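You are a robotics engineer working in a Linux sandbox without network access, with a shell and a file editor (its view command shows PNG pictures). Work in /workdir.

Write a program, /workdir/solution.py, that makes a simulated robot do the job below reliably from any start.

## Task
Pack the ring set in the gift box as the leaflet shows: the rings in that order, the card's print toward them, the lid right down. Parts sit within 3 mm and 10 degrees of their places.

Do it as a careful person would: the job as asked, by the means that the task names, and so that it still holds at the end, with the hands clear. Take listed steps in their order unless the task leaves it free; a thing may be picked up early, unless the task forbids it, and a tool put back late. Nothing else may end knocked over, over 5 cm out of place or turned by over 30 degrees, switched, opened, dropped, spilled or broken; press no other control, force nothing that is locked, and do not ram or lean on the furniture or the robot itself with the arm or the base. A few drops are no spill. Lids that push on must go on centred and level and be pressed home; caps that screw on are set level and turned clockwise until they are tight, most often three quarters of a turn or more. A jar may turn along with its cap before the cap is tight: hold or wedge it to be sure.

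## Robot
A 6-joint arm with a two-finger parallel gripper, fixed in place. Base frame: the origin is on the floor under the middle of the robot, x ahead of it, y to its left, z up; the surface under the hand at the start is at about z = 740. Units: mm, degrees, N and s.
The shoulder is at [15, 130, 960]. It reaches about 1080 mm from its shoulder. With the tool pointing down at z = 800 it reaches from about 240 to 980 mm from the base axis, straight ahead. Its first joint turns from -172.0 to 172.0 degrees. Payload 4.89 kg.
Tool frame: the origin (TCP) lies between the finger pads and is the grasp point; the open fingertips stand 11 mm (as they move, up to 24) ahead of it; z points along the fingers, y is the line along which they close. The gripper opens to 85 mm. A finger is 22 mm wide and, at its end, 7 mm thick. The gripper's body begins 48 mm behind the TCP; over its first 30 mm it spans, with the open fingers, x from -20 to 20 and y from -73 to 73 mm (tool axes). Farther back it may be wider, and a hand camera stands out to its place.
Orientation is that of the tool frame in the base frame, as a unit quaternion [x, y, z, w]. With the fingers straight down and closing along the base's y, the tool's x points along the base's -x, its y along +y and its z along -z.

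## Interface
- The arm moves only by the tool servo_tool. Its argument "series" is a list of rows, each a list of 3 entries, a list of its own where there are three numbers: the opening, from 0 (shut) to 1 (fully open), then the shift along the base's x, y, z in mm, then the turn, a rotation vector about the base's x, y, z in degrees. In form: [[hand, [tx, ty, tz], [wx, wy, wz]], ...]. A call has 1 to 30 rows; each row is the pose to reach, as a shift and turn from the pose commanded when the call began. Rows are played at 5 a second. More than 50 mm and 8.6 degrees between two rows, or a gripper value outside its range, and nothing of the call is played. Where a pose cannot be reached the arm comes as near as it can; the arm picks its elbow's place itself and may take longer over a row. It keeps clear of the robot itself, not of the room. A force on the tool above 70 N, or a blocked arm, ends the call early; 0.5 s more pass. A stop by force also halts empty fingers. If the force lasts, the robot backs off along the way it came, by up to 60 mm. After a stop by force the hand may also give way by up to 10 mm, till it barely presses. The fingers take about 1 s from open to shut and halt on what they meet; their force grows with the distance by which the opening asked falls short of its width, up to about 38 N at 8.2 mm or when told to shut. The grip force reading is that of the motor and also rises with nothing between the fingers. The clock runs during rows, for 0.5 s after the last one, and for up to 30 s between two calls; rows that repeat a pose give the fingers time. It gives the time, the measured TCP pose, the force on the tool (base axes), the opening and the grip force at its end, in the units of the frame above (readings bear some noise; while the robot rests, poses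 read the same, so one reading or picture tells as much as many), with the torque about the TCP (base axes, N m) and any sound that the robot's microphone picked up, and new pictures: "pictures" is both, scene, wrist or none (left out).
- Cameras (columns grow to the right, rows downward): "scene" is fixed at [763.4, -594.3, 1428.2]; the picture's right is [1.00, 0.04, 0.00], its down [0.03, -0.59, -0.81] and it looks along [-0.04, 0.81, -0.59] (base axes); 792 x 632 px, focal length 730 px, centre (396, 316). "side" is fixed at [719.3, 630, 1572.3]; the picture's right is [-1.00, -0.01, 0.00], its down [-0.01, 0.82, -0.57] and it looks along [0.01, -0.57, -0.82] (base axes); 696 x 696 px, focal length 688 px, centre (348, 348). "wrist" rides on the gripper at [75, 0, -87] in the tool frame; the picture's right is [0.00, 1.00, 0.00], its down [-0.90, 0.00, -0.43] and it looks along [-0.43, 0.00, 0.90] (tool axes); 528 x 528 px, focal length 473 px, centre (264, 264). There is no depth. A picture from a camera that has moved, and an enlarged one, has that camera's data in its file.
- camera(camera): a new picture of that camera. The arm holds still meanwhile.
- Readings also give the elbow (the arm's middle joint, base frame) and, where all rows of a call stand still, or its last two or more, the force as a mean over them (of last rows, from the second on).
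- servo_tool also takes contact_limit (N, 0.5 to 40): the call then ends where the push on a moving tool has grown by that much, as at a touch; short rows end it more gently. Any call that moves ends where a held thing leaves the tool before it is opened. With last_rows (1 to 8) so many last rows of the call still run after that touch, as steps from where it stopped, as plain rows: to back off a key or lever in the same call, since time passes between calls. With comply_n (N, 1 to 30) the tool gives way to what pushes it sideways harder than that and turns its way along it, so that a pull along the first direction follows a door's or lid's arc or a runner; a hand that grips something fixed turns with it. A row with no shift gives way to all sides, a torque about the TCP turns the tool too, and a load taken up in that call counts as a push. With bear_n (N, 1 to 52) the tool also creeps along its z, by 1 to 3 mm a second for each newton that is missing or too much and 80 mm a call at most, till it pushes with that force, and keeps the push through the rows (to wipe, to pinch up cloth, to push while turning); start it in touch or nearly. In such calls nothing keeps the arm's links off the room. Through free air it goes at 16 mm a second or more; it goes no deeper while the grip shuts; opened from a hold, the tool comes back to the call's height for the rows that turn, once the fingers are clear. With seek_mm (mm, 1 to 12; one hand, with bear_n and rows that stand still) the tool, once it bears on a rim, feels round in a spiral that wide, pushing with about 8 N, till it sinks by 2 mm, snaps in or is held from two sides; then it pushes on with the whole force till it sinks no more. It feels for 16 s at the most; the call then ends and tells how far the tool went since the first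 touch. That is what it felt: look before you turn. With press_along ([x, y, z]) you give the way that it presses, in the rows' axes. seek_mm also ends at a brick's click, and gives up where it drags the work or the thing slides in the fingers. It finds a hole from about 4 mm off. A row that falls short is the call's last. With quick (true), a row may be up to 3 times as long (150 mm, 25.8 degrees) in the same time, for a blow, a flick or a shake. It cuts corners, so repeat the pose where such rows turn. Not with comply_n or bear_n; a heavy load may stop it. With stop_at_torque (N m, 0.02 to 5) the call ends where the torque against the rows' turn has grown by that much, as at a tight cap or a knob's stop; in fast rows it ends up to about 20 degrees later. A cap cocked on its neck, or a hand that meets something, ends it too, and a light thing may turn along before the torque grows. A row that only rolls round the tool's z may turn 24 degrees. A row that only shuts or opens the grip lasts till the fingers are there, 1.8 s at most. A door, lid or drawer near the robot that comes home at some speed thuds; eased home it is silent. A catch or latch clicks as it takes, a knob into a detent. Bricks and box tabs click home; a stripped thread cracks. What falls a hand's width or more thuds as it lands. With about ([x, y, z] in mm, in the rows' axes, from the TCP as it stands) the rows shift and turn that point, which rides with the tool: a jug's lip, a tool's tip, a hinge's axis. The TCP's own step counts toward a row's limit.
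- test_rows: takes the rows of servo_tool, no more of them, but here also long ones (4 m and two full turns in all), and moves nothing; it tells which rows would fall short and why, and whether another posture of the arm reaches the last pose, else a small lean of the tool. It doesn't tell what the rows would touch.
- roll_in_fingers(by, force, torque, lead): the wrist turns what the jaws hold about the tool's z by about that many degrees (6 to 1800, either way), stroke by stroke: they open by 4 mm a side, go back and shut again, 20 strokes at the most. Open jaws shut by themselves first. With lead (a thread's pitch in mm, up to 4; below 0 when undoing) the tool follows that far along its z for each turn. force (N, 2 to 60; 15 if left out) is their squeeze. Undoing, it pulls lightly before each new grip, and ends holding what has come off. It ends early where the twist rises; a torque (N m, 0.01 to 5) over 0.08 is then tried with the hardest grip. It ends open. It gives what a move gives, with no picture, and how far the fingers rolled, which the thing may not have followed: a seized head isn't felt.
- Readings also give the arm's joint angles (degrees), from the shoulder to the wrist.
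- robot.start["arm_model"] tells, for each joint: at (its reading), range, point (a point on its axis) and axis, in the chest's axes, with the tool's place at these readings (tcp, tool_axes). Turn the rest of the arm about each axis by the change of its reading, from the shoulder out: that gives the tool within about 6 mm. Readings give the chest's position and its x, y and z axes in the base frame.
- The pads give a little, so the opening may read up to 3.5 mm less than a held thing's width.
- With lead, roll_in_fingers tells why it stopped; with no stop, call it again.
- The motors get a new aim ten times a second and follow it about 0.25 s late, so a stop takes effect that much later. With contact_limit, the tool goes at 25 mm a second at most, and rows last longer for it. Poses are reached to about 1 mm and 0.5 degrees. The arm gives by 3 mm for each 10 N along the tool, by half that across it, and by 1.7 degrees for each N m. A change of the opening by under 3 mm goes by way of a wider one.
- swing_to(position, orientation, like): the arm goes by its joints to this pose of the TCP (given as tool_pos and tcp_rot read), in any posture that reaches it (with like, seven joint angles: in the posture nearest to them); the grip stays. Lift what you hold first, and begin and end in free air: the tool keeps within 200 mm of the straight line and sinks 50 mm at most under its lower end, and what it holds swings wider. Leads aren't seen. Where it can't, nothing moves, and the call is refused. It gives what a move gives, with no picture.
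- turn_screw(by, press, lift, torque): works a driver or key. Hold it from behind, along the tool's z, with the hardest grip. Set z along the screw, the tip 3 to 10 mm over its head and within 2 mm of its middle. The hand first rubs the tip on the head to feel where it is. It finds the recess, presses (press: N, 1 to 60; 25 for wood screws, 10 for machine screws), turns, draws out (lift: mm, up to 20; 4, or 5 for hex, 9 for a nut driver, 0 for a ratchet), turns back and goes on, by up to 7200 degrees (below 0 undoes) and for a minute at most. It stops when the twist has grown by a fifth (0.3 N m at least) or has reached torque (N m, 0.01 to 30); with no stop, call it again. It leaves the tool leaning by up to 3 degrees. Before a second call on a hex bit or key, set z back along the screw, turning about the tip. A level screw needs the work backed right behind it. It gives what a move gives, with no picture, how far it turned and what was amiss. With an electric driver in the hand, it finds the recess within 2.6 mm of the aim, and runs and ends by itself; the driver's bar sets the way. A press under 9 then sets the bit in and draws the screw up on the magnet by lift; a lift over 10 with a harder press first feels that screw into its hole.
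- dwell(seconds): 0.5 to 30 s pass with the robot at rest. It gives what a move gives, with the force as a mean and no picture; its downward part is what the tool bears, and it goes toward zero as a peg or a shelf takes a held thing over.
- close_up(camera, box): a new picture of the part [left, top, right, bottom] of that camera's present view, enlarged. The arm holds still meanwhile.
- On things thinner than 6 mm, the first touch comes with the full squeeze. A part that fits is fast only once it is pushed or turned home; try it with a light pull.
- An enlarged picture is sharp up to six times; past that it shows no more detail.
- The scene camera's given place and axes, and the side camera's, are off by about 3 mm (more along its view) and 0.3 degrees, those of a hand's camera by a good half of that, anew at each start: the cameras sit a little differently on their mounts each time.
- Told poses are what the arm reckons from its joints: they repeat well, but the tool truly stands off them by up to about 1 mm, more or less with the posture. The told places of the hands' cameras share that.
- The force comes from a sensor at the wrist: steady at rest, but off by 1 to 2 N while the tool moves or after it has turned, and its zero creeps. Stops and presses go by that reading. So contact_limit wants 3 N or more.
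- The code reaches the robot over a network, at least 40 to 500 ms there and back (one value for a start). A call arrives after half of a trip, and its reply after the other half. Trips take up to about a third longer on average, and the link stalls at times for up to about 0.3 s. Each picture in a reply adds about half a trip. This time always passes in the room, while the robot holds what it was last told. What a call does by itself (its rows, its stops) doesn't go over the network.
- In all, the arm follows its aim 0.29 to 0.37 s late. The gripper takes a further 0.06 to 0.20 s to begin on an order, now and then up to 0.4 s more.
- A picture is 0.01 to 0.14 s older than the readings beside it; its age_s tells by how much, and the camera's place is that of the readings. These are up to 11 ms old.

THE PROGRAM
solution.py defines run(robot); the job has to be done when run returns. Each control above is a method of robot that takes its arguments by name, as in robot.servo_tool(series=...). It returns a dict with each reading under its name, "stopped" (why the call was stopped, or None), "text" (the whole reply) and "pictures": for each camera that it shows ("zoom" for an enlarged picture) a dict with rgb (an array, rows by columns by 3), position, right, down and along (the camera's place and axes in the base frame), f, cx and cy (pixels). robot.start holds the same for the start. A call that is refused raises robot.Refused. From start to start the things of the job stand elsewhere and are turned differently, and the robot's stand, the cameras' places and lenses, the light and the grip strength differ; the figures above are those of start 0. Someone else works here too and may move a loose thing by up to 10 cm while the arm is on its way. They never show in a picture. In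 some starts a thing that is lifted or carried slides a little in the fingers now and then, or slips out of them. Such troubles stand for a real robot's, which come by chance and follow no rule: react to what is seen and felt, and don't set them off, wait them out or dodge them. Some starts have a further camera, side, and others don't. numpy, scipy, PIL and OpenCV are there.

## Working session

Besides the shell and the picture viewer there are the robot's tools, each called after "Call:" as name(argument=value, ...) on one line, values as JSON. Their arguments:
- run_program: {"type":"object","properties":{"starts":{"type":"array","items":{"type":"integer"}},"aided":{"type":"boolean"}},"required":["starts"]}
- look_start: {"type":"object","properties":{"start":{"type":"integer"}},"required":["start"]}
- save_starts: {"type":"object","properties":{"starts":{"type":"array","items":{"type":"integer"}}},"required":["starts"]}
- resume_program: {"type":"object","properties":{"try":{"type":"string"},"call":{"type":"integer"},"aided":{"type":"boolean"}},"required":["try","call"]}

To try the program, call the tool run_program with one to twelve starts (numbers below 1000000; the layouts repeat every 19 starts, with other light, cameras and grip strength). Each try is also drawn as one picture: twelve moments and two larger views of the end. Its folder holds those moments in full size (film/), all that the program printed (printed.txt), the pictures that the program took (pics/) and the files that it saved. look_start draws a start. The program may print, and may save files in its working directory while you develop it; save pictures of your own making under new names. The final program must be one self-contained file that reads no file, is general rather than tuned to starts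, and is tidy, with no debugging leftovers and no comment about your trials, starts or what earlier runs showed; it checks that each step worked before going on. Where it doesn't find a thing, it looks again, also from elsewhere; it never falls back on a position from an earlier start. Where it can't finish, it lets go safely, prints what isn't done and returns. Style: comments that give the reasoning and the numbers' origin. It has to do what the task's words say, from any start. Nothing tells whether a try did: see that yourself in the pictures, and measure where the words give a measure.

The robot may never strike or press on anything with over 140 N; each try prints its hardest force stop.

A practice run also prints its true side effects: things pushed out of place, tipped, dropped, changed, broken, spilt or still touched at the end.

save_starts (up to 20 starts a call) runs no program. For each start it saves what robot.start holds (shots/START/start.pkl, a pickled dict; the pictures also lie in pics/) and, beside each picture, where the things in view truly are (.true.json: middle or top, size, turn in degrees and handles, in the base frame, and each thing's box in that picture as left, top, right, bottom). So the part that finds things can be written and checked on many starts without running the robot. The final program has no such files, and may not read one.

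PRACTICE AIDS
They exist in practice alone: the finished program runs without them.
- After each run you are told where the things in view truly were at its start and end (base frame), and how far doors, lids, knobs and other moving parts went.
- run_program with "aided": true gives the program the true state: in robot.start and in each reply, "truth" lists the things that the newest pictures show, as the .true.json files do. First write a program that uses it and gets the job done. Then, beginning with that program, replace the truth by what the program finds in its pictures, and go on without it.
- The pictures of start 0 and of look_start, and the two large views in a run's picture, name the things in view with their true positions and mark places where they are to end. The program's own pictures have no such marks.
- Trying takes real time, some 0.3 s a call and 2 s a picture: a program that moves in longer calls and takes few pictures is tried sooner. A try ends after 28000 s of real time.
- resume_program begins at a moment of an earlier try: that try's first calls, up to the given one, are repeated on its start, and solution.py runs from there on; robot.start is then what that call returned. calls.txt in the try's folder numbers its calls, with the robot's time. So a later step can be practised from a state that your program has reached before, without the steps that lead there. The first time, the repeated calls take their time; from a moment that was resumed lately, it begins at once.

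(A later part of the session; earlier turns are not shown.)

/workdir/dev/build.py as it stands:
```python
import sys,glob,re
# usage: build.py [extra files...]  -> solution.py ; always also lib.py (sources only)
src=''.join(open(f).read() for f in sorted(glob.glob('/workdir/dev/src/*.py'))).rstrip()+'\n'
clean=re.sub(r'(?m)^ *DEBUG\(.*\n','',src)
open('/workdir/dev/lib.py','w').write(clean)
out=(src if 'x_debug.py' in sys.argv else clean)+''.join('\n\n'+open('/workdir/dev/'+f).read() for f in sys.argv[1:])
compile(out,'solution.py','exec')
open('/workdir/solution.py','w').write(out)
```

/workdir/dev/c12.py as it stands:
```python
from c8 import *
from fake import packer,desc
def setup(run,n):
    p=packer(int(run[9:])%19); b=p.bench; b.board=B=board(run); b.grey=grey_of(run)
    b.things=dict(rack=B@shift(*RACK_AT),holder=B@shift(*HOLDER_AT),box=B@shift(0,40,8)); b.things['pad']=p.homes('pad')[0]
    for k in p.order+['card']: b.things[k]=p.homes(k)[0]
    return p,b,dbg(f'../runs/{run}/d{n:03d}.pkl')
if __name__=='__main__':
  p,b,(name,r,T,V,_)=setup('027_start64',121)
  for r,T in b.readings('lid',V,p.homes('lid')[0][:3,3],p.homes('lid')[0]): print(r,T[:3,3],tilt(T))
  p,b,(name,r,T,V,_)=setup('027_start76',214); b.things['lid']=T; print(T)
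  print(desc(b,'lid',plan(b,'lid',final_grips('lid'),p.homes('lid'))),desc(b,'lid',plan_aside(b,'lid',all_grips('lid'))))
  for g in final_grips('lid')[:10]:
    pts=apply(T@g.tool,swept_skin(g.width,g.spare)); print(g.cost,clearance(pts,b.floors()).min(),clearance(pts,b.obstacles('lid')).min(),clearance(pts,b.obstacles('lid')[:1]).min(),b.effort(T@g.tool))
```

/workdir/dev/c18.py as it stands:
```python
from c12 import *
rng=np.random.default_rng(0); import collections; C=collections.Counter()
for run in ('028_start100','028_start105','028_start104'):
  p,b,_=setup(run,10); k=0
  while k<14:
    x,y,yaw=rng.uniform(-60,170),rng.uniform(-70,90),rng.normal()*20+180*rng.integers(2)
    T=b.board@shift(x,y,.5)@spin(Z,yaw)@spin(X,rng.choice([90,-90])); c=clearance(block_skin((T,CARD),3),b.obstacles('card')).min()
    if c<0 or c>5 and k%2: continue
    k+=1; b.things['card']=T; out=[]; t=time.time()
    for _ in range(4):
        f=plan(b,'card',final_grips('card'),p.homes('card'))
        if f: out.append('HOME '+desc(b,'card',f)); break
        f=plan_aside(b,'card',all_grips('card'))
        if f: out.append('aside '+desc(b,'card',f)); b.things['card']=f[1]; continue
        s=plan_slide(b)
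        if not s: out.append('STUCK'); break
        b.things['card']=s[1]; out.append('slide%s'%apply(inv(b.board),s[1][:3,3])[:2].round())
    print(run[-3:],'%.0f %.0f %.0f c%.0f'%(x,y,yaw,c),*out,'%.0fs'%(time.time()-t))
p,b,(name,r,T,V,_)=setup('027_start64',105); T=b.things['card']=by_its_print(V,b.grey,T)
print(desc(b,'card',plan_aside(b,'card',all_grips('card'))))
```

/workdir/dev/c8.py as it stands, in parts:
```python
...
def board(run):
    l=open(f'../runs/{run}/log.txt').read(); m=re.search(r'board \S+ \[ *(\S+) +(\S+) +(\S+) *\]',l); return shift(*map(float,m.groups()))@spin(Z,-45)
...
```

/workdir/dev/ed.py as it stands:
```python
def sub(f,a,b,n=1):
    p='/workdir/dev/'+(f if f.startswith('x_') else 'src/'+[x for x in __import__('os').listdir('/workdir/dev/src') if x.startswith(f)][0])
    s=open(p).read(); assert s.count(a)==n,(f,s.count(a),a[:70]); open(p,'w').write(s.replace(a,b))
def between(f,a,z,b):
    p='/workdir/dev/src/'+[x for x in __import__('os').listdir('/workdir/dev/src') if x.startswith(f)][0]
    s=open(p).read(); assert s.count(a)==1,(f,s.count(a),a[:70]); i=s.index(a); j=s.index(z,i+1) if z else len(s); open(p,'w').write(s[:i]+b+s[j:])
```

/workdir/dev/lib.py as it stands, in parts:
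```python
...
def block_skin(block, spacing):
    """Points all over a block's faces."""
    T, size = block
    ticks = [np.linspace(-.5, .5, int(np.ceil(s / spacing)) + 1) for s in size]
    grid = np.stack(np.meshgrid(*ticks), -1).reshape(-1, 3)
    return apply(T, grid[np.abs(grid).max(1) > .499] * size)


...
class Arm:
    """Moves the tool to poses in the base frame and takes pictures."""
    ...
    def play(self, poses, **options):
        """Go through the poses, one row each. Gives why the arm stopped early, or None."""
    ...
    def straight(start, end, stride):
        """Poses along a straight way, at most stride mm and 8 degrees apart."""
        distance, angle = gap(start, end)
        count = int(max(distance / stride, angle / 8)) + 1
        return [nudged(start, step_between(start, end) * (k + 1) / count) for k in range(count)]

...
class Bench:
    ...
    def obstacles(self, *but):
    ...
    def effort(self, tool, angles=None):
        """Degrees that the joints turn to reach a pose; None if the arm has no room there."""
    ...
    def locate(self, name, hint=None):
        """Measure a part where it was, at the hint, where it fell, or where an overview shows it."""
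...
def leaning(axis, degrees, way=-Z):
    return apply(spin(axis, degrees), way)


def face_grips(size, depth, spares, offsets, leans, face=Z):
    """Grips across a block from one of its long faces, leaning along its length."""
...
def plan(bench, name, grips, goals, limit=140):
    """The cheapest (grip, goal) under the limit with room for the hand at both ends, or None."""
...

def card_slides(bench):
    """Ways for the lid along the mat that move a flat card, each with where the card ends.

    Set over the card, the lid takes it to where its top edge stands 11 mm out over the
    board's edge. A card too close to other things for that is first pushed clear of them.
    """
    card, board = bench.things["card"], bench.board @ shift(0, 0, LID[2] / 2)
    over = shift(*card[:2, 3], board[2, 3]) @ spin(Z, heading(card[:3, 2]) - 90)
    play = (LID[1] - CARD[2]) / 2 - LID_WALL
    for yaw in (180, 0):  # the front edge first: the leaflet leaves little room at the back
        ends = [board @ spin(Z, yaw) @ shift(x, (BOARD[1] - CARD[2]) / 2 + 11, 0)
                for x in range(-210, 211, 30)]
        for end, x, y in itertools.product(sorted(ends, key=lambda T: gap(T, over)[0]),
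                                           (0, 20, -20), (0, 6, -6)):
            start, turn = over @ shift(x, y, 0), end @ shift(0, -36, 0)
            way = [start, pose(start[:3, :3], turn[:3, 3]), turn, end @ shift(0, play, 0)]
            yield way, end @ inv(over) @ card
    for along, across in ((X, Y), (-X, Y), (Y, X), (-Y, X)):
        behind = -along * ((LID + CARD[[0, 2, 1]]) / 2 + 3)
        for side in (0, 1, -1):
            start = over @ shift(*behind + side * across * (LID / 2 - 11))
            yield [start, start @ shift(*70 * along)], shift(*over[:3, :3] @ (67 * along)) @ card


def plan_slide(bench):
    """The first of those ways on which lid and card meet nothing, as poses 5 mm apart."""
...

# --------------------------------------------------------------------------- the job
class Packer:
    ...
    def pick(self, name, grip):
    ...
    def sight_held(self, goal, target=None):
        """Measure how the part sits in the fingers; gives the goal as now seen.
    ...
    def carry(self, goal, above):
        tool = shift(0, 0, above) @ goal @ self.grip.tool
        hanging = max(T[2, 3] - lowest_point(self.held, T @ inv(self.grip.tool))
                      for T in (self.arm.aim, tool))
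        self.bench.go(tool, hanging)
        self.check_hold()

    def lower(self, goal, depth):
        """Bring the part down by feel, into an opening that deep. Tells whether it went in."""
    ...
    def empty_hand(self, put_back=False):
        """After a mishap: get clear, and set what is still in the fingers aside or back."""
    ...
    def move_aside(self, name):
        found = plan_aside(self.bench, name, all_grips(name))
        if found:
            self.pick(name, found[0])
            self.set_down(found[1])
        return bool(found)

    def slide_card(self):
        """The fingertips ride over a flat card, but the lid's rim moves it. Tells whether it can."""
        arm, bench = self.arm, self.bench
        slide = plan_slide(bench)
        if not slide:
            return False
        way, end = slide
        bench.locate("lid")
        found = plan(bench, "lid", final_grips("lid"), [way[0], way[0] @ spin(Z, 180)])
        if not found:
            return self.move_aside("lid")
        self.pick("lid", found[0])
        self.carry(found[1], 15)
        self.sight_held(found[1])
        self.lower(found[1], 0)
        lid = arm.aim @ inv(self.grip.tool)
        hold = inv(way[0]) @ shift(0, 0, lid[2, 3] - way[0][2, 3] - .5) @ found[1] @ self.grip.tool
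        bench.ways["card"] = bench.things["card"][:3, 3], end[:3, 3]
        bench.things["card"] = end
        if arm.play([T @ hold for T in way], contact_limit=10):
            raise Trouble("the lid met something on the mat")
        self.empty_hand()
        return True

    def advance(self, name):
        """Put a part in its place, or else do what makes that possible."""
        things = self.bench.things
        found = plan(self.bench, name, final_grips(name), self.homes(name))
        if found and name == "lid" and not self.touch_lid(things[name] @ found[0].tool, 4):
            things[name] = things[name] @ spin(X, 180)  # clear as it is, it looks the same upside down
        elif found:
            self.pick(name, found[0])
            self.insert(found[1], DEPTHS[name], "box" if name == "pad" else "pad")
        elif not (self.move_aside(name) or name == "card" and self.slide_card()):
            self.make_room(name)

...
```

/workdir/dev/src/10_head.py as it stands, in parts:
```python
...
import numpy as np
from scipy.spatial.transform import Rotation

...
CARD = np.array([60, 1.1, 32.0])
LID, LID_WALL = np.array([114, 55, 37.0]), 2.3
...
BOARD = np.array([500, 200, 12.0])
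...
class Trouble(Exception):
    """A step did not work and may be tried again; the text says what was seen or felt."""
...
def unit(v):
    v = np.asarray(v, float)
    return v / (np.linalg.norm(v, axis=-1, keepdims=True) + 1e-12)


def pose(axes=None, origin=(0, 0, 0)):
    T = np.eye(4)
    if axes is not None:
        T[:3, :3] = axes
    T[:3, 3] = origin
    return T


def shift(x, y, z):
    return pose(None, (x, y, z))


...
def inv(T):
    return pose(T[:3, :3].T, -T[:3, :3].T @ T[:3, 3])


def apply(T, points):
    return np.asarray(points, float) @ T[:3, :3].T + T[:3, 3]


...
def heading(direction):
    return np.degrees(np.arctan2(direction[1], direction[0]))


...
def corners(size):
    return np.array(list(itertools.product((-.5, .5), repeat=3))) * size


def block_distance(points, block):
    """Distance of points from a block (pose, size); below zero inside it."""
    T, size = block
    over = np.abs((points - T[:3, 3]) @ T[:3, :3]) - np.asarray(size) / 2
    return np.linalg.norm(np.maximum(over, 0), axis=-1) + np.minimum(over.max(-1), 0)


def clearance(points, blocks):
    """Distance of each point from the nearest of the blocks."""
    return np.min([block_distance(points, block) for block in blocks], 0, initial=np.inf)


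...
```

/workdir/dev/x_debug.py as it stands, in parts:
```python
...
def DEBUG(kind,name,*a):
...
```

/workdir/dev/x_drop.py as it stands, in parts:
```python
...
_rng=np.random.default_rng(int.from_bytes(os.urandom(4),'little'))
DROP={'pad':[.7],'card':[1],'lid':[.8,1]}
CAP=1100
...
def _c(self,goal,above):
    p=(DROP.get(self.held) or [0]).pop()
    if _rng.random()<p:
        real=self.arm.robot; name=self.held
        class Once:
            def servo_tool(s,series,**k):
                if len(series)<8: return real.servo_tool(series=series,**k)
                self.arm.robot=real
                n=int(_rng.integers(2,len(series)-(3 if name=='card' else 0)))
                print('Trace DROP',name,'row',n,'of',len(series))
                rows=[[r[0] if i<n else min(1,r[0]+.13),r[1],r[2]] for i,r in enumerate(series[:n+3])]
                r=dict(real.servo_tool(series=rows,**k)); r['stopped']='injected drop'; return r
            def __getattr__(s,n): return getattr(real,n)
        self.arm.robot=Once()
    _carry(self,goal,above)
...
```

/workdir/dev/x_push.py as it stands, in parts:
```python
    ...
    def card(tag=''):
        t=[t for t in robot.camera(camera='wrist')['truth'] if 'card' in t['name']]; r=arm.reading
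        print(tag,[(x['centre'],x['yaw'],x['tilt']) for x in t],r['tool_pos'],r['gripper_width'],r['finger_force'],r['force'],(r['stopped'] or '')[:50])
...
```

```bash
cd /workdir/dev; cat > e_tmp.py <<'EOF'
from ed import *
between('60','def card_slides(','# --------------------------------------------------------------------------- the job','''class Slides:
    """Plans how the lid's rim moves a card that has fallen flat on the mat.

    Set over the card, the lid takes it along to where its top edge stands out over the
    board's front edge. The lid's poses form a grid of 10 degrees by 3 mm by 3 mm.
    """
    OVERHANG = 11  # the fingers need 8 mm; at 16 the card would tip over

    def __init__(self, bench):
        self.board, self.blocks = bench.board, bench.obstacles("card", "lid")
        x, y = np.mgrid[-240:241, -111:112]
        ground = clearance(apply(self.board, np.dstack([x, y, 0 * x + 5])), self.blocks)
        room = []
        for turn in (spin(Z, yaw) for yaw in range(0, 360, 10)):
            footprint = np.zeros((129, 129), np.uint8)
            footprint[tuple(np.int32(block_skin((turn, LID), 3) + 64.5).T[:2])] = 1
            on_board = (np.abs(x) < 215) & (np.abs(y) < 106 - 40 * abs(turn[1, 0]))
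            room.append((cv2.erode(np.float32(ground), footprint) * on_board)[::3, ::3])
        room = np.array(room)
        toll = np.where(room > 1.5, 8 / np.clip(room, 1, 8), np.inf)
        # Ways end facing the front, 36 mm short of it: the last push squares the card up.
        self.cost = np.full(room.shape, np.inf)
        self.cost[18, :, 14] = toll[18, :, 2:14].sum(1)
        for _ in range(120):
            self.cost = np.minimum(self.cost, minimum_filter(self.cost, 3, mode="wrap") + toll)

    def lid_at(self, cell):
        yaw, x, y = cell
        return self.board @ shift(3 * x - 240, 3 * y - 111, LID[2] / 2) @ spin(Z, 10 * yaw)

    def around(self, cell, reach):
        """The cells near that one from which a way leads to the edge, cheapest first."""
        steps = itertools.product((-1, 0, 1), *[range(-reach, reach + 1)] * 2)
        cells = [tuple(np.add(cell, step) % self.cost.shape) for step in steps]
        return sorted((c for c in cells if self.cost[c] < np.inf), key=lambda c: self.cost[c])

    def to_edge(self, card):
        """The lid's way and the card's last pose; None if the lid does not fit over it."""
        lies = inv(self.board) @ card
        middle = (heading(lies[:3, 2]) - 90) / 10, (lies[0, 3] + 240) / 3, (lies[1, 3] + 111) / 3
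        for cell in self.around(np.int32(np.round(middle)), 7):
            inside = apply(inv(self.lid_at(cell)) @ card, corners(CARD))
            if (np.abs(inside) < LID / 2 - LID_WALL - 2)[:, :2].all():
                cells = [cell]
                while self.cost[self.around(cells[-1], 1)[0]] < self.cost[cells[-1]]:
                    cells.append(self.around(cells[-1], 1)[0])
                way = [self.lid_at(cell) for cell in cells]
                end = way[-1] @ shift(0, (BOARD[1] - CARD[2]) / 2 + self.OVERHANG - 69, 0)
                way += Arm.straight(way[-1], end @ shift(0, (LID[1] - CARD[2]) / 2 - LID_WALL, 0), 3)
                face = spin(Y, 180) if card[2, 1] > 0 else pose()
                return way, end @ shift(0, 0, (CARD[1] - LID[2]) / 2) @ face @ spin(X, -90)
        return None

    def clear(self, card):
        """The same for a push with the lid's corner, to where the lid fits over the card."""
        for length, side in itertools.product((15, 30, 50, 70, 95), (X, -X, Z, -Z)):
            push = unit(card[:3, :3] @ side * [1, 1, 0])
            end = shift(*length * push) @ card
            if not (self.to_edge(end) and self.is_free(Arm.straight(card, end, 5), CARD, -1)):
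                continue
            behind = apply(card, -side * (CARD / 2 + 4))
            for yaw in heading(push) + np.r_[45:180:15, 0:45:15]:
                tips = apply(spin(Z, yaw), corners(LID))
                x, y, _ = behind - tips[np.argmax(tips @ push)]
                start = shift(x, y, self.board[2, 3] + LID[2] / 2) @ spin(Z, yaw)
                way = [start] + Arm.straight(start, shift(*(length + 4) * push) @ start, 3)
                if self.is_free(way, LID, 1.5):
                    return way, end
        return None

    def is_free(self, way, size, margin):
        skin = block_skin((pose(), size), 8)
        return all(clearance(apply(T, skin), self.blocks).min() > margin for T in way)


''')
sub('60','''        slide = plan_slide(bench)
        if not slide:
''','''        card, slides = bench.things["card"], Slides(bench)
        slide = slides.to_edge(card) or slides.clear(card)
        if not slide or abs(card[2, 1]) < .98 or abs(card[2, 3] - bench.board[2, 3]) > 4:
''')
sub('10','from scipy.spatial','from scipy.ndimage import minimum_filter\nfrom scipy.spatial')
EOF
python3 e_tmp.py; python3 build.py x_debug.py; sed -i "s/s=plan_slide(b)/s=S.to_edge(b.things['card']) or S.clear(b.things['card'])/; s/; k=0$/; k=0; t=time.time(); S=Slides(b); print(time.time()-t)/" c18.py; python3 c18.py | sed 's/w60 c[0-9]* //g; s/  */ /g'
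```

```text
0.6666908264160156
100 87 -27 13 c15 slide[ 24. -95.] aside s45/45->0 HOME w1 c0 s0/0->0 5s
100 94 44 192 c4 slide[97. 30.] slide[ 24. -95.] aside s45/45->0 HOME w1 c0 s0/0->0 7s
100 149 20 170 c54 slide[ 24. -95.] aside s45/45->0 HOME w1 c0 s0/0->0 5s
100 71 -69 174 c1 slide[ 76. -19.] slide[ 18. -95.] HOME s45/45->0 6s
100 76 -19 -9 c11 slide[ 24. -95.] HOME s45/45->0 3s
100 15 89 -6 c2 slide[-55. 97.] aside s0/0->90 aside s45/45->0 HOME w1 c0 s0/0->0 10s
100 122 58 167 c32 slide[ 27. -95.] HOME s45/45->0 3s
100 -8 -12 -14 c2 STUCK 3s
100 -34 -5 -0 c1 STUCK 3s
100 68 -68 7 c5 slide[ 65. -38.] slide[ 24. -95.] HOME s45/45->0 6s
100 72 -7 209 c8 slide[ 18. -95.] HOME s45/45->0 3s
100 -16 -59 187 c0 STUCK 3s
100 32 -23 173 c16 slide[ 21. -95.] aside s45/45->0 HOME w1 c0 s0/0->0 5s
100 90 -30 165 c2 slide[ 94. -16.] slide[ 24. -95.] aside s45/45->0 HOME w1 c0 s0/0->0 8s
0.6897082328796387
105 118 10 189 c29 slide[ 24. -95.] HOME s67/23->0 3s
105 72 -47 183 c1 slide[ 57. -48.] slide[ 21. -95.] HOME s67/23->0 6s
105 115 28 161 c25 slide[ 27. -95.] HOME s45/45->0 3s
105 51 90 8 c2 slide[101. 97.] aside s0/0->90 HOME s23/67->0 6s
105 -0 -46 -15 c14 slide[ 18. -95.] HOME s67/23->0 4s
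105 -26 -25 216 c3 STUCK 3s
105 147 2 7 c37 slide[ 27. -95.] HOME s67/23->0 3s
105 -55 -10 -31 c3 STUCK 3s
105 22 -34 -7 c27 slide[ 21. -95.] HOME s45/45->0 3s
105 2 -8 190 c0 STUCK 3s
105 122 4 -19 c34 slide[ 24. -95.] HOME s45/45->0 3s
105 154 -32 174 c5 slide[104. -26.] slide[ 24. -95.] HOME s67/23->0 7s
105 156 -14 11 c20 slide[ 27. -95.] HOME s67/23->0 4s
105 69 -67 162 c2 slide[ 60. -95.] slide[ 24. -95.] HOME s45/45->0 6s
0.6842284202575684
104 -42 -9 -10 c2 STUCK 3s
104 36 -7 185 c2 slide[-34. -14.] slide[ 18. -95.] HOME s67/23->0 6s
104 142 11 179 c49 slide[ 24. -95.] HOME s67/23->0 3s
104 124 -31 190 c4 slide[154. -26.] slide[ 27. -95.] HOME s45/45->0 6s
104 139 49 32 c48 slide[ 24. -95.] HOME s67/23->0 3s
104 11 -10 173 c3 STUCK 3s
104 91 27 170 c2 slide[ 83. -22.] slide[ 24. -95.] HOME s67/23->0 7s
104 95 43 196 c4 slide[99. 29.] slide[ 27. -95.] HOME s45/45->0 6s
104 90 4 -15 c5 STUCK 3s
104 48 -11 23 c2 slide[ 20. -23.] slide[ 18. -95.] HOME s67/23->0 7s
104 -48 -34 167 c2 STUCK 3s
104 69 -61 212 c1 slide[ 56. -69.] slide[ 18. -95.] HOME s67/23->0 7s
104 163 70 221 c73 slide[ 24. -95.] HOME s67/23->0 4s
104 75 -45 149 c1 slide[ 60. -70.] slide[ 30. -95.] HOME s45/45->0 6s
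w1 c12 s30/0->180
```

```bash
cd /workdir/dev; cat > e_tmp.py <<'EOF'
from ed import *
between('60','        for length, side in itertools.product((15','            for yaw in heading(push)','''        lengths, slants = (15, 30, 50, 70, 95), (0, 20, -20)
        for slant, length, side in itertools.product(slants, lengths, (X, -X, Z, -Z)):
            push = unit(card[:3, :3] @ leaning(Y, slant, side) * [1, 1, 0])
            end = shift(*length * push) @ card
            if not (self.is_free(Arm.straight(card, end, 5), CARD, -1) and self.to_edge(end)):
                continue
            behind = card[:3, 3] - push * (np.abs(side) @ CARD / 2 + 4) / np.cos(np.radians(slant))
''')
sub('60','''                if self.is_free(way, LID, 1.5):
''','''                on_card = block_distance(apply(card, corners(CARD)) + 5 * Z, (start, LID)).min() < 2
                if self.is_free(way, LID, 1.5) and not on_card:
''')
between('60','    def slide_card(','    def advance(','''    def slide_card(self):
        """The fingertips ride over a flat card, but the lid's rim moves it. Tells whether it can."""
        arm, bench = self.arm, self.bench
        card, slides = bench.things["card"], Slides(bench)
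        on_mat = abs(card[2, 1]) > .98 and abs(card[2, 3] - bench.board[2, 3]) < 4
        slide = on_mat and (slides.to_edge(card) or slides.clear(card))
        if not slide:
            return False
        bench.locate("lid")
        for way in (slide[0], [T @ spin(Z, 180) for T in slide[0]]):
            # Held by its top 8 mm, so that the fingers pass over the pad.
            grips = [grip for grip in face_grips(LID, 8, (16, 7), (0,), (0, 15, -15, 30, -30))
                     if all(bench.effort(T @ grip.tool) is not None for T in way[::2])]
            found = plan(bench, "lid", grips, way[:1])
            if found:
                break
        else:
            return self.move_aside("lid")
        self.pick("lid", found[0])
        self.carry(way[0], 15)
        self.sight_held(way[0])
        self.lower(way[0], 0)
        # Half a millimetre below the touch, the rim bears on the mat with 1 to 2 N.
        hold = shift(0, 0, (arm.aim - way[0] @ self.grip.tool)[2, 3] - .5) @ self.grip.tool
        bench.things["card"], bench.ways["card"] = slide[1], (card[:3, 3], slide[1][:3, 3])
        tools = [T @ hold for leg in zip(way, way[1:]) for T in arm.straight(*leg, 5)]
        if arm.play(tools, contact_limit=10):
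            raise Trouble("the lid met something on the mat")
        DEBUG("slid", "card", slide[1][:3, 3])
        self.empty_hand()
        return True

''')
sub('x_drop.py',"DROP={'pad':[.7],'card':[1],'lid':[.8,1]}","DROP={'pad':[.4],'card':[1],'lid':[1]}")
sub('x_drop.py',"    p=(DROP.get(self.held) or [0]).pop()","    p=0 if self.held=='lid' and 'card' not in self.packed else (DROP.get(self.held) or [0]).pop()")
EOF
python3 e_tmp.py; python3 build.py x_debug.py x_drop.py; python3 c18.py | grep STUCK
```

```text
100 -8 -12 -14 c2 STUCK 4s
105 -26 -25 216 c3 STUCK 3s
105 2 -8 190 c0 STUCK 4s
104 11 -10 173 c3 STUCK 4s
```

Call:
run_program(starts=[1100,1101,1102,1103,1104,1105,1106,1107,1108,1109], aided=true)

```text
start 1100: the program ran to its end; ended at 1262 s after 639 calls; force stops 0; side effects: none; picture: runs/031_start1100/film.png
truly, at the start (base frame, mm): ring pad middle [623.0, 271.0, 763.0], turned -132.0 degrees; green stone ring middle [642.0, 140.0, 766.0], turned 49.0 degrees; orange stone ring middle [447.0, 111.0, 744.0], turned 79.0 degrees; purple stone ring middle [546.0, 48.0, 744.0], turned 24.0 degrees; teal stone ring middle [509.0, 256.0, 744.0], turned 117.0 degrees; care card middle [786.0, -63.0, 771.0], turned -45.0 degrees; clear lid middle [863.0, 33.0, 770.0], turned -108.0 degrees; pink stone ring middle [591.0, 132.0, 772.0], turned -45.0 degrees
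truly, at the end (base frame, mm): ring pad middle [761.0, 109.0, 767.0], turned -44.0 degrees; green stone ring middle [728.0, 130.0, 781.0], turned 136.0 degrees; orange stone ring middle [747.0, 112.0, 781.0], turned 136.0 degrees; purple stone ring middle [765.0, 94.0, 781.0], turned -44.0 degrees; teal stone ring middle [784.0, 77.0, 781.0], turned 137.0 degrees; care card middle [771.0, 120.0, 783.0], turned -44.0 degrees; clear lid middle [761.0, 108.0, 786.0], turned -43.0 degrees; blue gift box middle [761.0, 109.0, 760.0], turned -44.0 degrees; ring packing board middle [733.0, 82.0, 754.0], turned -45.0 degrees; pink stone ring middle [591.0, 132.0, 772.0], turned -45.0 degrees; ring set leaflet middle [906.0, 256.0, 873.0], turned -46.0 degrees
Trace DROP card row 5 of 12
Trying again: injected drop.
Trace DROP lid row 10 of 11
Trying again: injected drop.
The lid is in its place.

start 1101: the program ran to its end; ended at 1237 s after 587 calls; force stops 0; side effects: none; picture: runs/031_start1101/film.png
truly, at the start (base frame, mm): ring pad middle [576.0, 166.0, 759.0], turned -114.0 degrees; green stone ring middle [684.0, -71.0, 766.0], turned 104.0 degrees; orange stone ring middle [520.0, 74.0, 766.0], turned 127.0 degrees; purple stone ring middle [615.0, -123.0, 754.0], turned -6.0 degrees; teal stone ring middle [559.0, 59.0, 766.0], turned 139.0 degrees; care card middle [786.0, -204.0, 771.0], turned -45.0 degrees; clear lid middle [965.0, -156.0, 769.0], turned -157.0 degrees
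truly, at the end (base frame, mm): ring pad middle [760.0, -33.0, 767.0], turned -45.0 degrees; green stone ring middle [728.0, -10.0, 781.0], turned 135.0 degrees; orange stone ring middle [746.0, -28.0, 781.0], turned 136.0 degrees; purple stone ring middle [764.0, -46.0, 781.0], turned -45.0 degrees; teal stone ring middle [782.0, -65.0, 781.0], turned 135.0 degrees; care card middle [771.0, -22.0, 783.0], turned -45.0 degrees; clear lid middle [761.0, -32.0, 786.0], turned -45.0 degrees; blue gift box middle [760.0, -32.0, 760.0], turned -45.0 degrees; ring packing board middle [733.0, -59.0, 754.0], turned -45.0 degrees; pink stone ring middle [591.0, -10.0, 772.0], turned -45.0 degrees; ring set leaflet middle [946.0, 169.0, 873.0], turned -36.0 degrees
Trace DROP pad row 3 of 20
Trying again: injected drop.
Trace DROP card row 7 of 13
Trying again: injected drop.
Trace DROP lid row 9 of 11
Trying again: injected drop.
The lid is in its place.

start 1102: the program ran to its end; ended at 1494 s after 657 calls; force stops 0; side effects: none; picture: runs/031_start1102/film.png
truly, at the start (base frame, mm): ring pad middle [663.0, 325.0, 763.0], turned -81.0 degrees; green stone ring middle [673.0, 59.0, 753.0], turned -134.0 degrees; orange stone ring middle [587.0, 220.0, 750.0], turned -40.0 degrees; purple stone ring middle [720.0, 178.0, 766.0], turned -86.0 degrees; teal stone ring middle [610.0, 149.0, 744.0], turned -40.0 degrees; care card middle [856.0, 8.0, 771.0], turned -45.0 degrees; clear lid middle [1015.0, -16.0, 768.0], turned 11.0 degrees; pink stone ring middle [662.0, 202.0, 772.0], turned -45.0 degrees; ring packing board middle [803.0, 153.0, 754.0], turned -45.0 degrees; blue gift box middle [832.0, 181.0, 760.0], turned -45.0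 degrees
truly, at the end (base frame, mm): ring pad middle [832.0, 181.0, 767.0], turned -45.0 degrees; green stone ring middle [800.0, 204.0, 781.0], turned 134.0 degrees; orange stone ring middle [818.0, 186.0, 781.0], turned -47.0 degrees; purple stone ring middle [836.0, 167.0, 781.0], turned -46.0 degrees; teal stone ring middle [854.0, 149.0, 781.0], turned -46.0 degrees; care card middle [843.0, 192.0, 783.0], turned -45.0 degrees; clear lid middle [832.0, 182.0, 786.0], turned 134.0 degrees; blue gift box middle [832.0, 181.0, 760.0], turned -45.0 degrees; ring packing board middle [803.0, 153.0, 754.0], turned -45.0 degrees; pink stone ring middle [662.0, 202.0, 772.0], turned -45.0 degrees; ring set leaflet middle [988.0, 403.0, 873.0], turned -45.0 degrees
Trace DROP pad row 11 of 14
Trying again: injected drop.
Trace DROP card row 8 of 12
Trying again: injected drop.
Trace DROP lid row 2 of 11
Trying again: injected drop.
The lid is in its place.

start 1103: the program ran to its end; ended at 972 s after 507 calls; force stops 0; side effects: none; picture: runs/031_start1103/film.png
truly, at the start (base frame, mm): ring pad middle [660.0, 0.0, 760.0], turned -40.0 degrees; green stone ring middle [586.0, 29.0, 744.0], turned -166.0 degrees; orange stone ring middle [550.0, 140.0, 766.0], turned 122.0 degrees; purple stone ring middle [592.0, 68.0, 754.0], turned -98.0 degrees; teal stone ring middle [546.0, 273.0, 744.0], turned 65.0 degrees; care card middle [786.0, -63.0, 771.0], turned -45.0 degrees; clear lid middle [913.0, 57.0, 769.0], turned -89.0 degrees; pink stone ring middle [591.0, 132.0, 772.0], turned -45.0 degrees; ring packing board middle [733.0, 82.0, 754.0], turned -45.0 degrees; blue gift box middle [761.0, 110.0, 760.0], turned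 -45.0 degrees
truly, at the end (base frame, mm): ring pad middle [762.0, 111.0, 767.0], turned -45.0 degrees; green stone ring middle [730.0, 132.0, 781.0], turned 135.0 degrees; orange stone ring middle [748.0, 114.0, 781.0], turned 135.0 degrees; purple stone ring middle [766.0, 96.0, 781.0], turned -45.0 degrees; teal stone ring middle [784.0, 78.0, 781.0], turned -44.0 degrees; care card middle [772.0, 121.0, 783.0], turned -45.0 degrees; clear lid middle [762.0, 111.0, 786.0], turned -45.0 degrees; blue gift box middle [761.0, 110.0, 760.0], turned -45.0 degrees; ring packing board middle [733.0, 82.0, 754.0], turned -45.0 degrees; pink stone ring middle [591.0, 132.0, 772.0], turned -45.0 degrees; ring set leaflet middle [934.0, 324.0, 873.0], turned -36.0 degrees
Trace DROP pad row 8 of 13
Trying again: injected drop.
Trace DROP card row 8 of 13
Trying again: injected drop.
Trace DROP lid row 14 of 15
Trying again: injected drop.
The lid is in its place.

start 1104: the program ran to its end; ended at 1390 s after 705 calls; force stops 0; side effects: none; picture: runs/031_start1104/film.png
truly, at the start (base frame, mm): ring pad middle [765.0, 256.0, 763.0], turned 145.0 degrees; green stone ring middle [690.0, 30.0, 744.0], turned 62.0 degrees; orange stone ring middle [656.0, 116.0, 744.0], turned 81.0 degrees; purple stone ring middle [700.0, 5.0, 744.0], turned -25.0 degrees; teal stone ring middle [677.0, 59.0, 754.0], turned -99.0 degrees; care card middle [927.0, -63.0, 771.0], turned -45.0 degrees; clear lid middle [1037.0, -31.0, 770.0], turned 59.0 degrees; pink stone ring middle [733.0, 132.0, 772.0], turned -45.0 degrees
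truly, at the end (base frame, mm): ring pad middle [903.0, 111.0, 767.0], turned -45.0 degrees; green stone ring middle [871.0, 133.0, 781.0], turned -46.0 degrees; orange stone ring middle [889.0, 115.0, 781.0], turned -46.0 degrees; purple stone ring middle [907.0, 97.0, 781.0], turned -46.0 degrees; teal stone ring middle [926.0, 78.0, 781.0], turned -46.0 degrees; care card middle [914.0, 122.0, 783.0], turned -46.0 degrees; clear lid middle [903.0, 110.0, 786.0], turned 135.0 degrees; blue gift box middle [903.0, 111.0, 760.0], turned -45.0 degrees; ring packing board middle [874.0, 82.0, 754.0], turned -45.0 degrees; pink stone ring middle [733.0, 131.0, 772.0], turned -45.0 degrees; ring set leaflet middle [1081.0, 238.0, 873.0], turned -44.0 degrees
Trace DROP pad row 6 of 20
Trying again: injected drop.
Trace DROP card row 4 of 12
Trying again: injected drop.
Trace DROP lid row 2 of 11
Trying again: injected drop.
The lid is in its place.

start 1105: the program ran to its end; ended at 894 s after 420 calls; force stops 0; side effects: none; picture: runs/031_start1105/film.png
truly, at the start (base frame, mm): ring pad middle [699.0, 185.0, 763.0], turned 5.0 degrees; green stone ring middle [617.0, -7.0, 766.0], turned 148.0 degrees; orange stone ring middle [537.0, 75.0, 766.0], turned 116.0 degrees; purple stone ring middle [668.0, -97.0, 754.0], turned 165.0 degrees; teal stone ring middle [590.0, 16.0, 766.0], turned 11.0 degrees; care card middle [821.0, -169.0, 771.0], turned -45.0 degrees; clear lid middle [901.0, -59.0, 770.0], turned -141.0 degrees; pink stone ring middle [626.0, 25.0, 772.0], turned -45.0 degrees; blue gift box middle [796.0, 4.0, 760.0], turned -45.0 degrees; ring packing board middle [768.0, -24.0, 754.0], turned -45.0 degrees
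truly, at the end (base frame, mm): ring pad middle [797.0, 4.0, 767.0], turned -45.0 degrees; green stone ring middle [765.0, 27.0, 781.0], turned 134.0 degrees; orange stone ring middle [783.0, 8.0, 781.0], turned 134.0 degrees; purple stone ring middle [801.0, -10.0, 781.0], turned 135.0 degrees; teal stone ring middle [819.0, -27.0, 781.0], turned -45.0 degrees; care card middle [808.0, 16.0, 783.0], turned -46.0 degrees; clear lid middle [797.0, 5.0, 786.0], turned 135.0 degrees; blue gift box middle [797.0, 4.0, 760.0], turned -45.0 degrees; ring packing board middle [768.0, -24.0, 754.0], turned -45.0 degrees; pink stone ring middle [627.0, 25.0, 772.0], turned -45.0 degrees; ring set leaflet middle [1011.0, 195.0, 873.0], turned -56.0 degrees
Trace DROP card row 6 of 12
Trying again: injected drop.
Trace DROP lid row 17 of 18
Trying again: injected drop.
The lid is in its place.

start 1106: the program ran to its end; ended at 895 s after 458 calls; force stops 0; side effects: none; picture: runs/031_start1106/film.png
truly, at the start (base frame, mm): ring pad middle [448.0, 215.0, 757.0], turned -22.0 degrees; green stone ring middle [687.0, 158.0, 766.0], turned -65.0 degrees; orange stone ring middle [581.0, 204.0, 766.0], turned 149.0 degrees; purple stone ring middle [637.0, 116.0, 766.0], turned -15.0 degrees; teal stone ring middle [549.0, 279.0, 754.0], turned 120.0 degrees; care card middle [786.0, -63.0, 771.0], turned -45.0 degrees; clear lid middle [878.0, -6.0, 770.0], turned -45.0 degrees; pink stone ring middle [591.0, 132.0, 772.0], turned -45.0 degrees; ring packing board middle [733.0, 82.0, 754.0], turned -45.0 degrees; blue gift box middle [761.0, 110.0, 760.0], turned -45.0 degrees
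truly, at the end (base frame, mm): ring pad middle [761.0, 111.0, 767.0], turned -45.0 degrees; green stone ring middle [729.0, 133.0, 781.0], turned -45.0 degrees; orange stone ring middle [747.0, 115.0, 781.0], turned 136.0 degrees; purple stone ring middle [766.0, 97.0, 781.0], turned -45.0 degrees; teal stone ring middle [783.0, 79.0, 781.0], turned 135.0 degrees; care card middle [773.0, 122.0, 783.0], turned -45.0 degrees; clear lid middle [761.0, 111.0, 786.0], turned -45.0 degrees; blue gift box middle [761.0, 110.0, 760.0], turned -45.0 degrees; ring packing board middle [733.0, 82.0, 754.0], turned -45.0 degrees; pink stone ring middle [591.0, 132.0, 772.0], turned -45.0 degrees; ring set leaflet middle [945.0, 283.0, 873.0], turned -41.0 degrees
Trace DROP card row 4 of 12
Trying again: injected drop.
Trace DROP lid row 10 of 11
Trying again: injected drop.
The lid is in its place.

start 1107: the program ran to its end; ended at 1123 s after 573 calls; force stops 0; side effects: none; picture: runs/031_start1107/film.png
truly, at the start (base frame, mm): ring pad middle [742.0, 326.0, 758.0], turned 153.0 degrees; green stone ring middle [689.0, 174.0, 766.0], turned 86.0 degrees; orange stone ring middle [621.0, 236.0, 766.0], turned 177.0 degrees; purple stone ring middle [665.0, 51.0, 754.0], turned 102.0 degrees; teal stone ring middle [535.0, 115.0, 744.0], turned -18.0 degrees; care card middle [821.0, -28.0, 771.0], turned -45.0 degrees; clear lid middle [999.0, 39.0, 769.0], turned 51.0 degrees; pink stone ring middle [626.0, 167.0, 772.0], turned -45.0 degrees; ring packing board middle [768.0, 117.0, 754.0], turned -45.0 degrees; blue gift box middle [796.0, 146.0, 760.0], turned -45.0 degrees
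truly, at the end (base frame, mm): ring pad middle [794.0, 147.0, 767.0], turned -44.0 degrees; green stone ring middle [762.0, 168.0, 781.0], turned 136.0 degrees; orange stone ring middle [780.0, 151.0, 781.0], turned 135.0 degrees; purple stone ring middle [798.0, 133.0, 781.0], turned 135.0 degrees; teal stone ring middle [816.0, 116.0, 781.0], turned -45.0 degrees; care card middle [804.0, 158.0, 783.0], turned -44.0 degrees; clear lid middle [793.0, 147.0, 786.0], turned 136.0 degrees; blue gift box middle [794.0, 148.0, 760.0], turned -44.0 degrees; ring packing board middle [768.0, 117.0, 754.0], turned -45.0 degrees; pink stone ring middle [626.0, 167.0, 772.0], turned -45.0 degrees; ring set leaflet middle [989.0, 358.0, 873.0], turned -52.0 degrees
Trace DROP card row 3 of 13
Trying again: injected drop.
Trying again: the card is not in the fingers.
Trace DROP lid row 9 of 18
Trying again: injected drop.
Trying again: the lid does not go in.
The lid is in its place.

start 1108: the program ran to its end; ended at 1107 s after 504 calls; force stops 0; side effects: none; picture: runs/031_start1108/film.png
truly, at the start (base frame, mm): ring pad middle [741.0, 18.0, 763.0], turned 33.0 degrees; green stone ring middle [664.0, 193.0, 766.0], turned 0.0 degrees; orange stone ring middle [592.0, 230.0, 751.0], turned 26.0 degrees; purple stone ring middle [711.0, 134.0, 766.0], turned 53.0 degrees; teal stone ring middle [576.0, 134.0, 744.0], turned -49.0 degrees; care card middle [856.0, -63.0, 771.0], turned -45.0 degrees; clear lid middle [970.0, 78.0, 768.0], turned 54.0 degrees
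truly, at the end (base frame, mm): ring pad middle [831.0, 109.0, 767.0], turned -46.0 degrees; green stone ring middle [799.0, 132.0, 781.0], turned -46.0 degrees; orange stone ring middle [817.0, 113.0, 781.0], turned 135.0 degrees; purple stone ring middle [834.0, 95.0, 781.0], turned 134.0 degrees; teal stone ring middle [852.0, 77.0, 781.0], turned -46.0 degrees; care card middle [842.0, 122.0, 783.0], turned -46.0 degrees; clear lid middle [962.0, 132.0, 764.0], turned 115.0 degrees; ring set leaflet middle [1045.0, 277.0, 873.0], turned -51.0 degrees; blue gift box middle [831.0, 110.0, 760.0], turned -46.0 degrees; ring packing board middle [803.0, 82.0, 754.0], turned -45.0 degrees; pink stone ring middle [662.0, 132.0, 772.0], turned -45.0 degrees
Trace DROP card row 3 of 12
Trying again: injected drop.
Trace DROP lid row 11 of 19
Trying again: injected drop.
Trying again: the fingers can get no hold of the lid.
Trying again: the fingers can get no hold of the lid.
Giving up: the fingers can get no hold of the lid. Not packed: lid.

start 1109: the program ran to its end; ended at 1950 s after 892 calls; force stops 0; side effects: none; picture: runs/031_start1109/film.png
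truly, at the start (base frame, mm): ring pad middle [795.0, -30.0, 763.0], turned 136.0 degrees; green stone ring middle [606.0, 22.0, 754.0], turned -95.0 degrees; orange stone ring middle [527.0, 164.0, 744.0], turned -39.0 degrees; purple stone ring middle [630.0, -12.0, 744.0], turned -49.0 degrees; teal stone ring middle [521.0, 98.0, 754.0], turned -116.0 degrees; care card middle [856.0, -134.0, 771.0], turned -45.0 degrees; clear lid middle [945.0, -28.0, 770.0], turned 137.0 degrees
truly, at the end (base frame, mm): ring pad middle [831.0, 41.0, 767.0], turned -45.0 degrees; green stone ring middle [799.0, 63.0, 781.0], turned -46.0 degrees; orange stone ring middle [817.0, 45.0, 781.0], turned -45.0 degrees; purple stone ring middle [834.0, 27.0, 781.0], turned -45.0 degrees; teal stone ring middle [853.0, 9.0, 781.0], turned -45.0 degrees; care card middle [856.0, -133.0, 765.0], turned -134.0 degrees; clear lid middle [940.0, 62.0, 758.0], turned 139.0 degrees; ring set leaflet middle [991.0, 196.0, 873.0], turned -46.0 degrees; blue gift box middle [832.0, 41.0, 760.0], turned -45.0 degrees; ring packing board middle [804.0, 12.0, 754.0], turned -45.0 degrees; pink stone ring middle [662.0, 61.0, 772.0], turned -45.0 degrees
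Trace DROP card row 2 of 12
Trying again: injected drop.
Trace card stuck the card could not be put in its place
Trace DROP lid row 5 of 11
Trying again: injected drop.
Trying again: the fingers can get no hold of the lid.
Trying again: the fingers can get no hold of the lid.
Giving up: the fingers can get no hold of the lid. Not packed: lid.
```

```bash
cd /workdir/dev; ls; wc -l src/*; cp -r src src_v4; ls /workdir /workdir/runs | tail -40; df -h /workdir | tail -1
```

```text
b1.py
b2.py
b3.py
base0.py
build.py
c1.py
c10.py
c11.py
c12.py
c13.py
c14.py
c15.py
c16.py
c17.py
c18.py
c2.py
c3.py
c4.py
c5.py
c6.py
c8.py
c9.py
cal.pkl
ds.py
e1.py
e2.py
e3.py
e4.py
e_tmp.py
ed.py
fake.py
h1.py
l1.py
l2.py
lib.py
m_fing.py
m_pad.py
m_rest.py
m_ring.py
meas.py
mont.py
p1.py
p2.py
p3.py
pic.py
sh2.sh
show.sh
slips.py
src
src_v1
src_v2
src_v3
st.py
t1.py
t2.py
t3.py
t_cal.py
t_col.py
t_find.py
things.pkl
x_collect.py
x_debug.py
x_drop.py
x_fine.py
x_push.py
x_seek.py
x_sweep.py
   160 src/10_head.py
   308 src/20_vision.py
   395 src/30_find.py
   203 src/40_arm.py
   309 src/50_world.py
   666 src/60_job.py
  2041 total
023_start60
024_start60
025_start60
026_start60
027_start58
027_start59
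027_start63
027_start64
027_start65
027_start69
027_start71
027_start72
027_start73
027_start74
027_start75
027_start76
028_start100
028_start101
028_start102
028_start103
028_start104
028_start105
028_start106
028_start107
028_start108
028_start109
028_start110
028_start111
029_start105
030_start60
031_start1100
031_start1101
031_start1102
031_start1103
031_start1104
031_start1105
031_start1106
031_start1107
031_start1108
031_start1109
/dev/vda        252G   21G   61G  25% /
```

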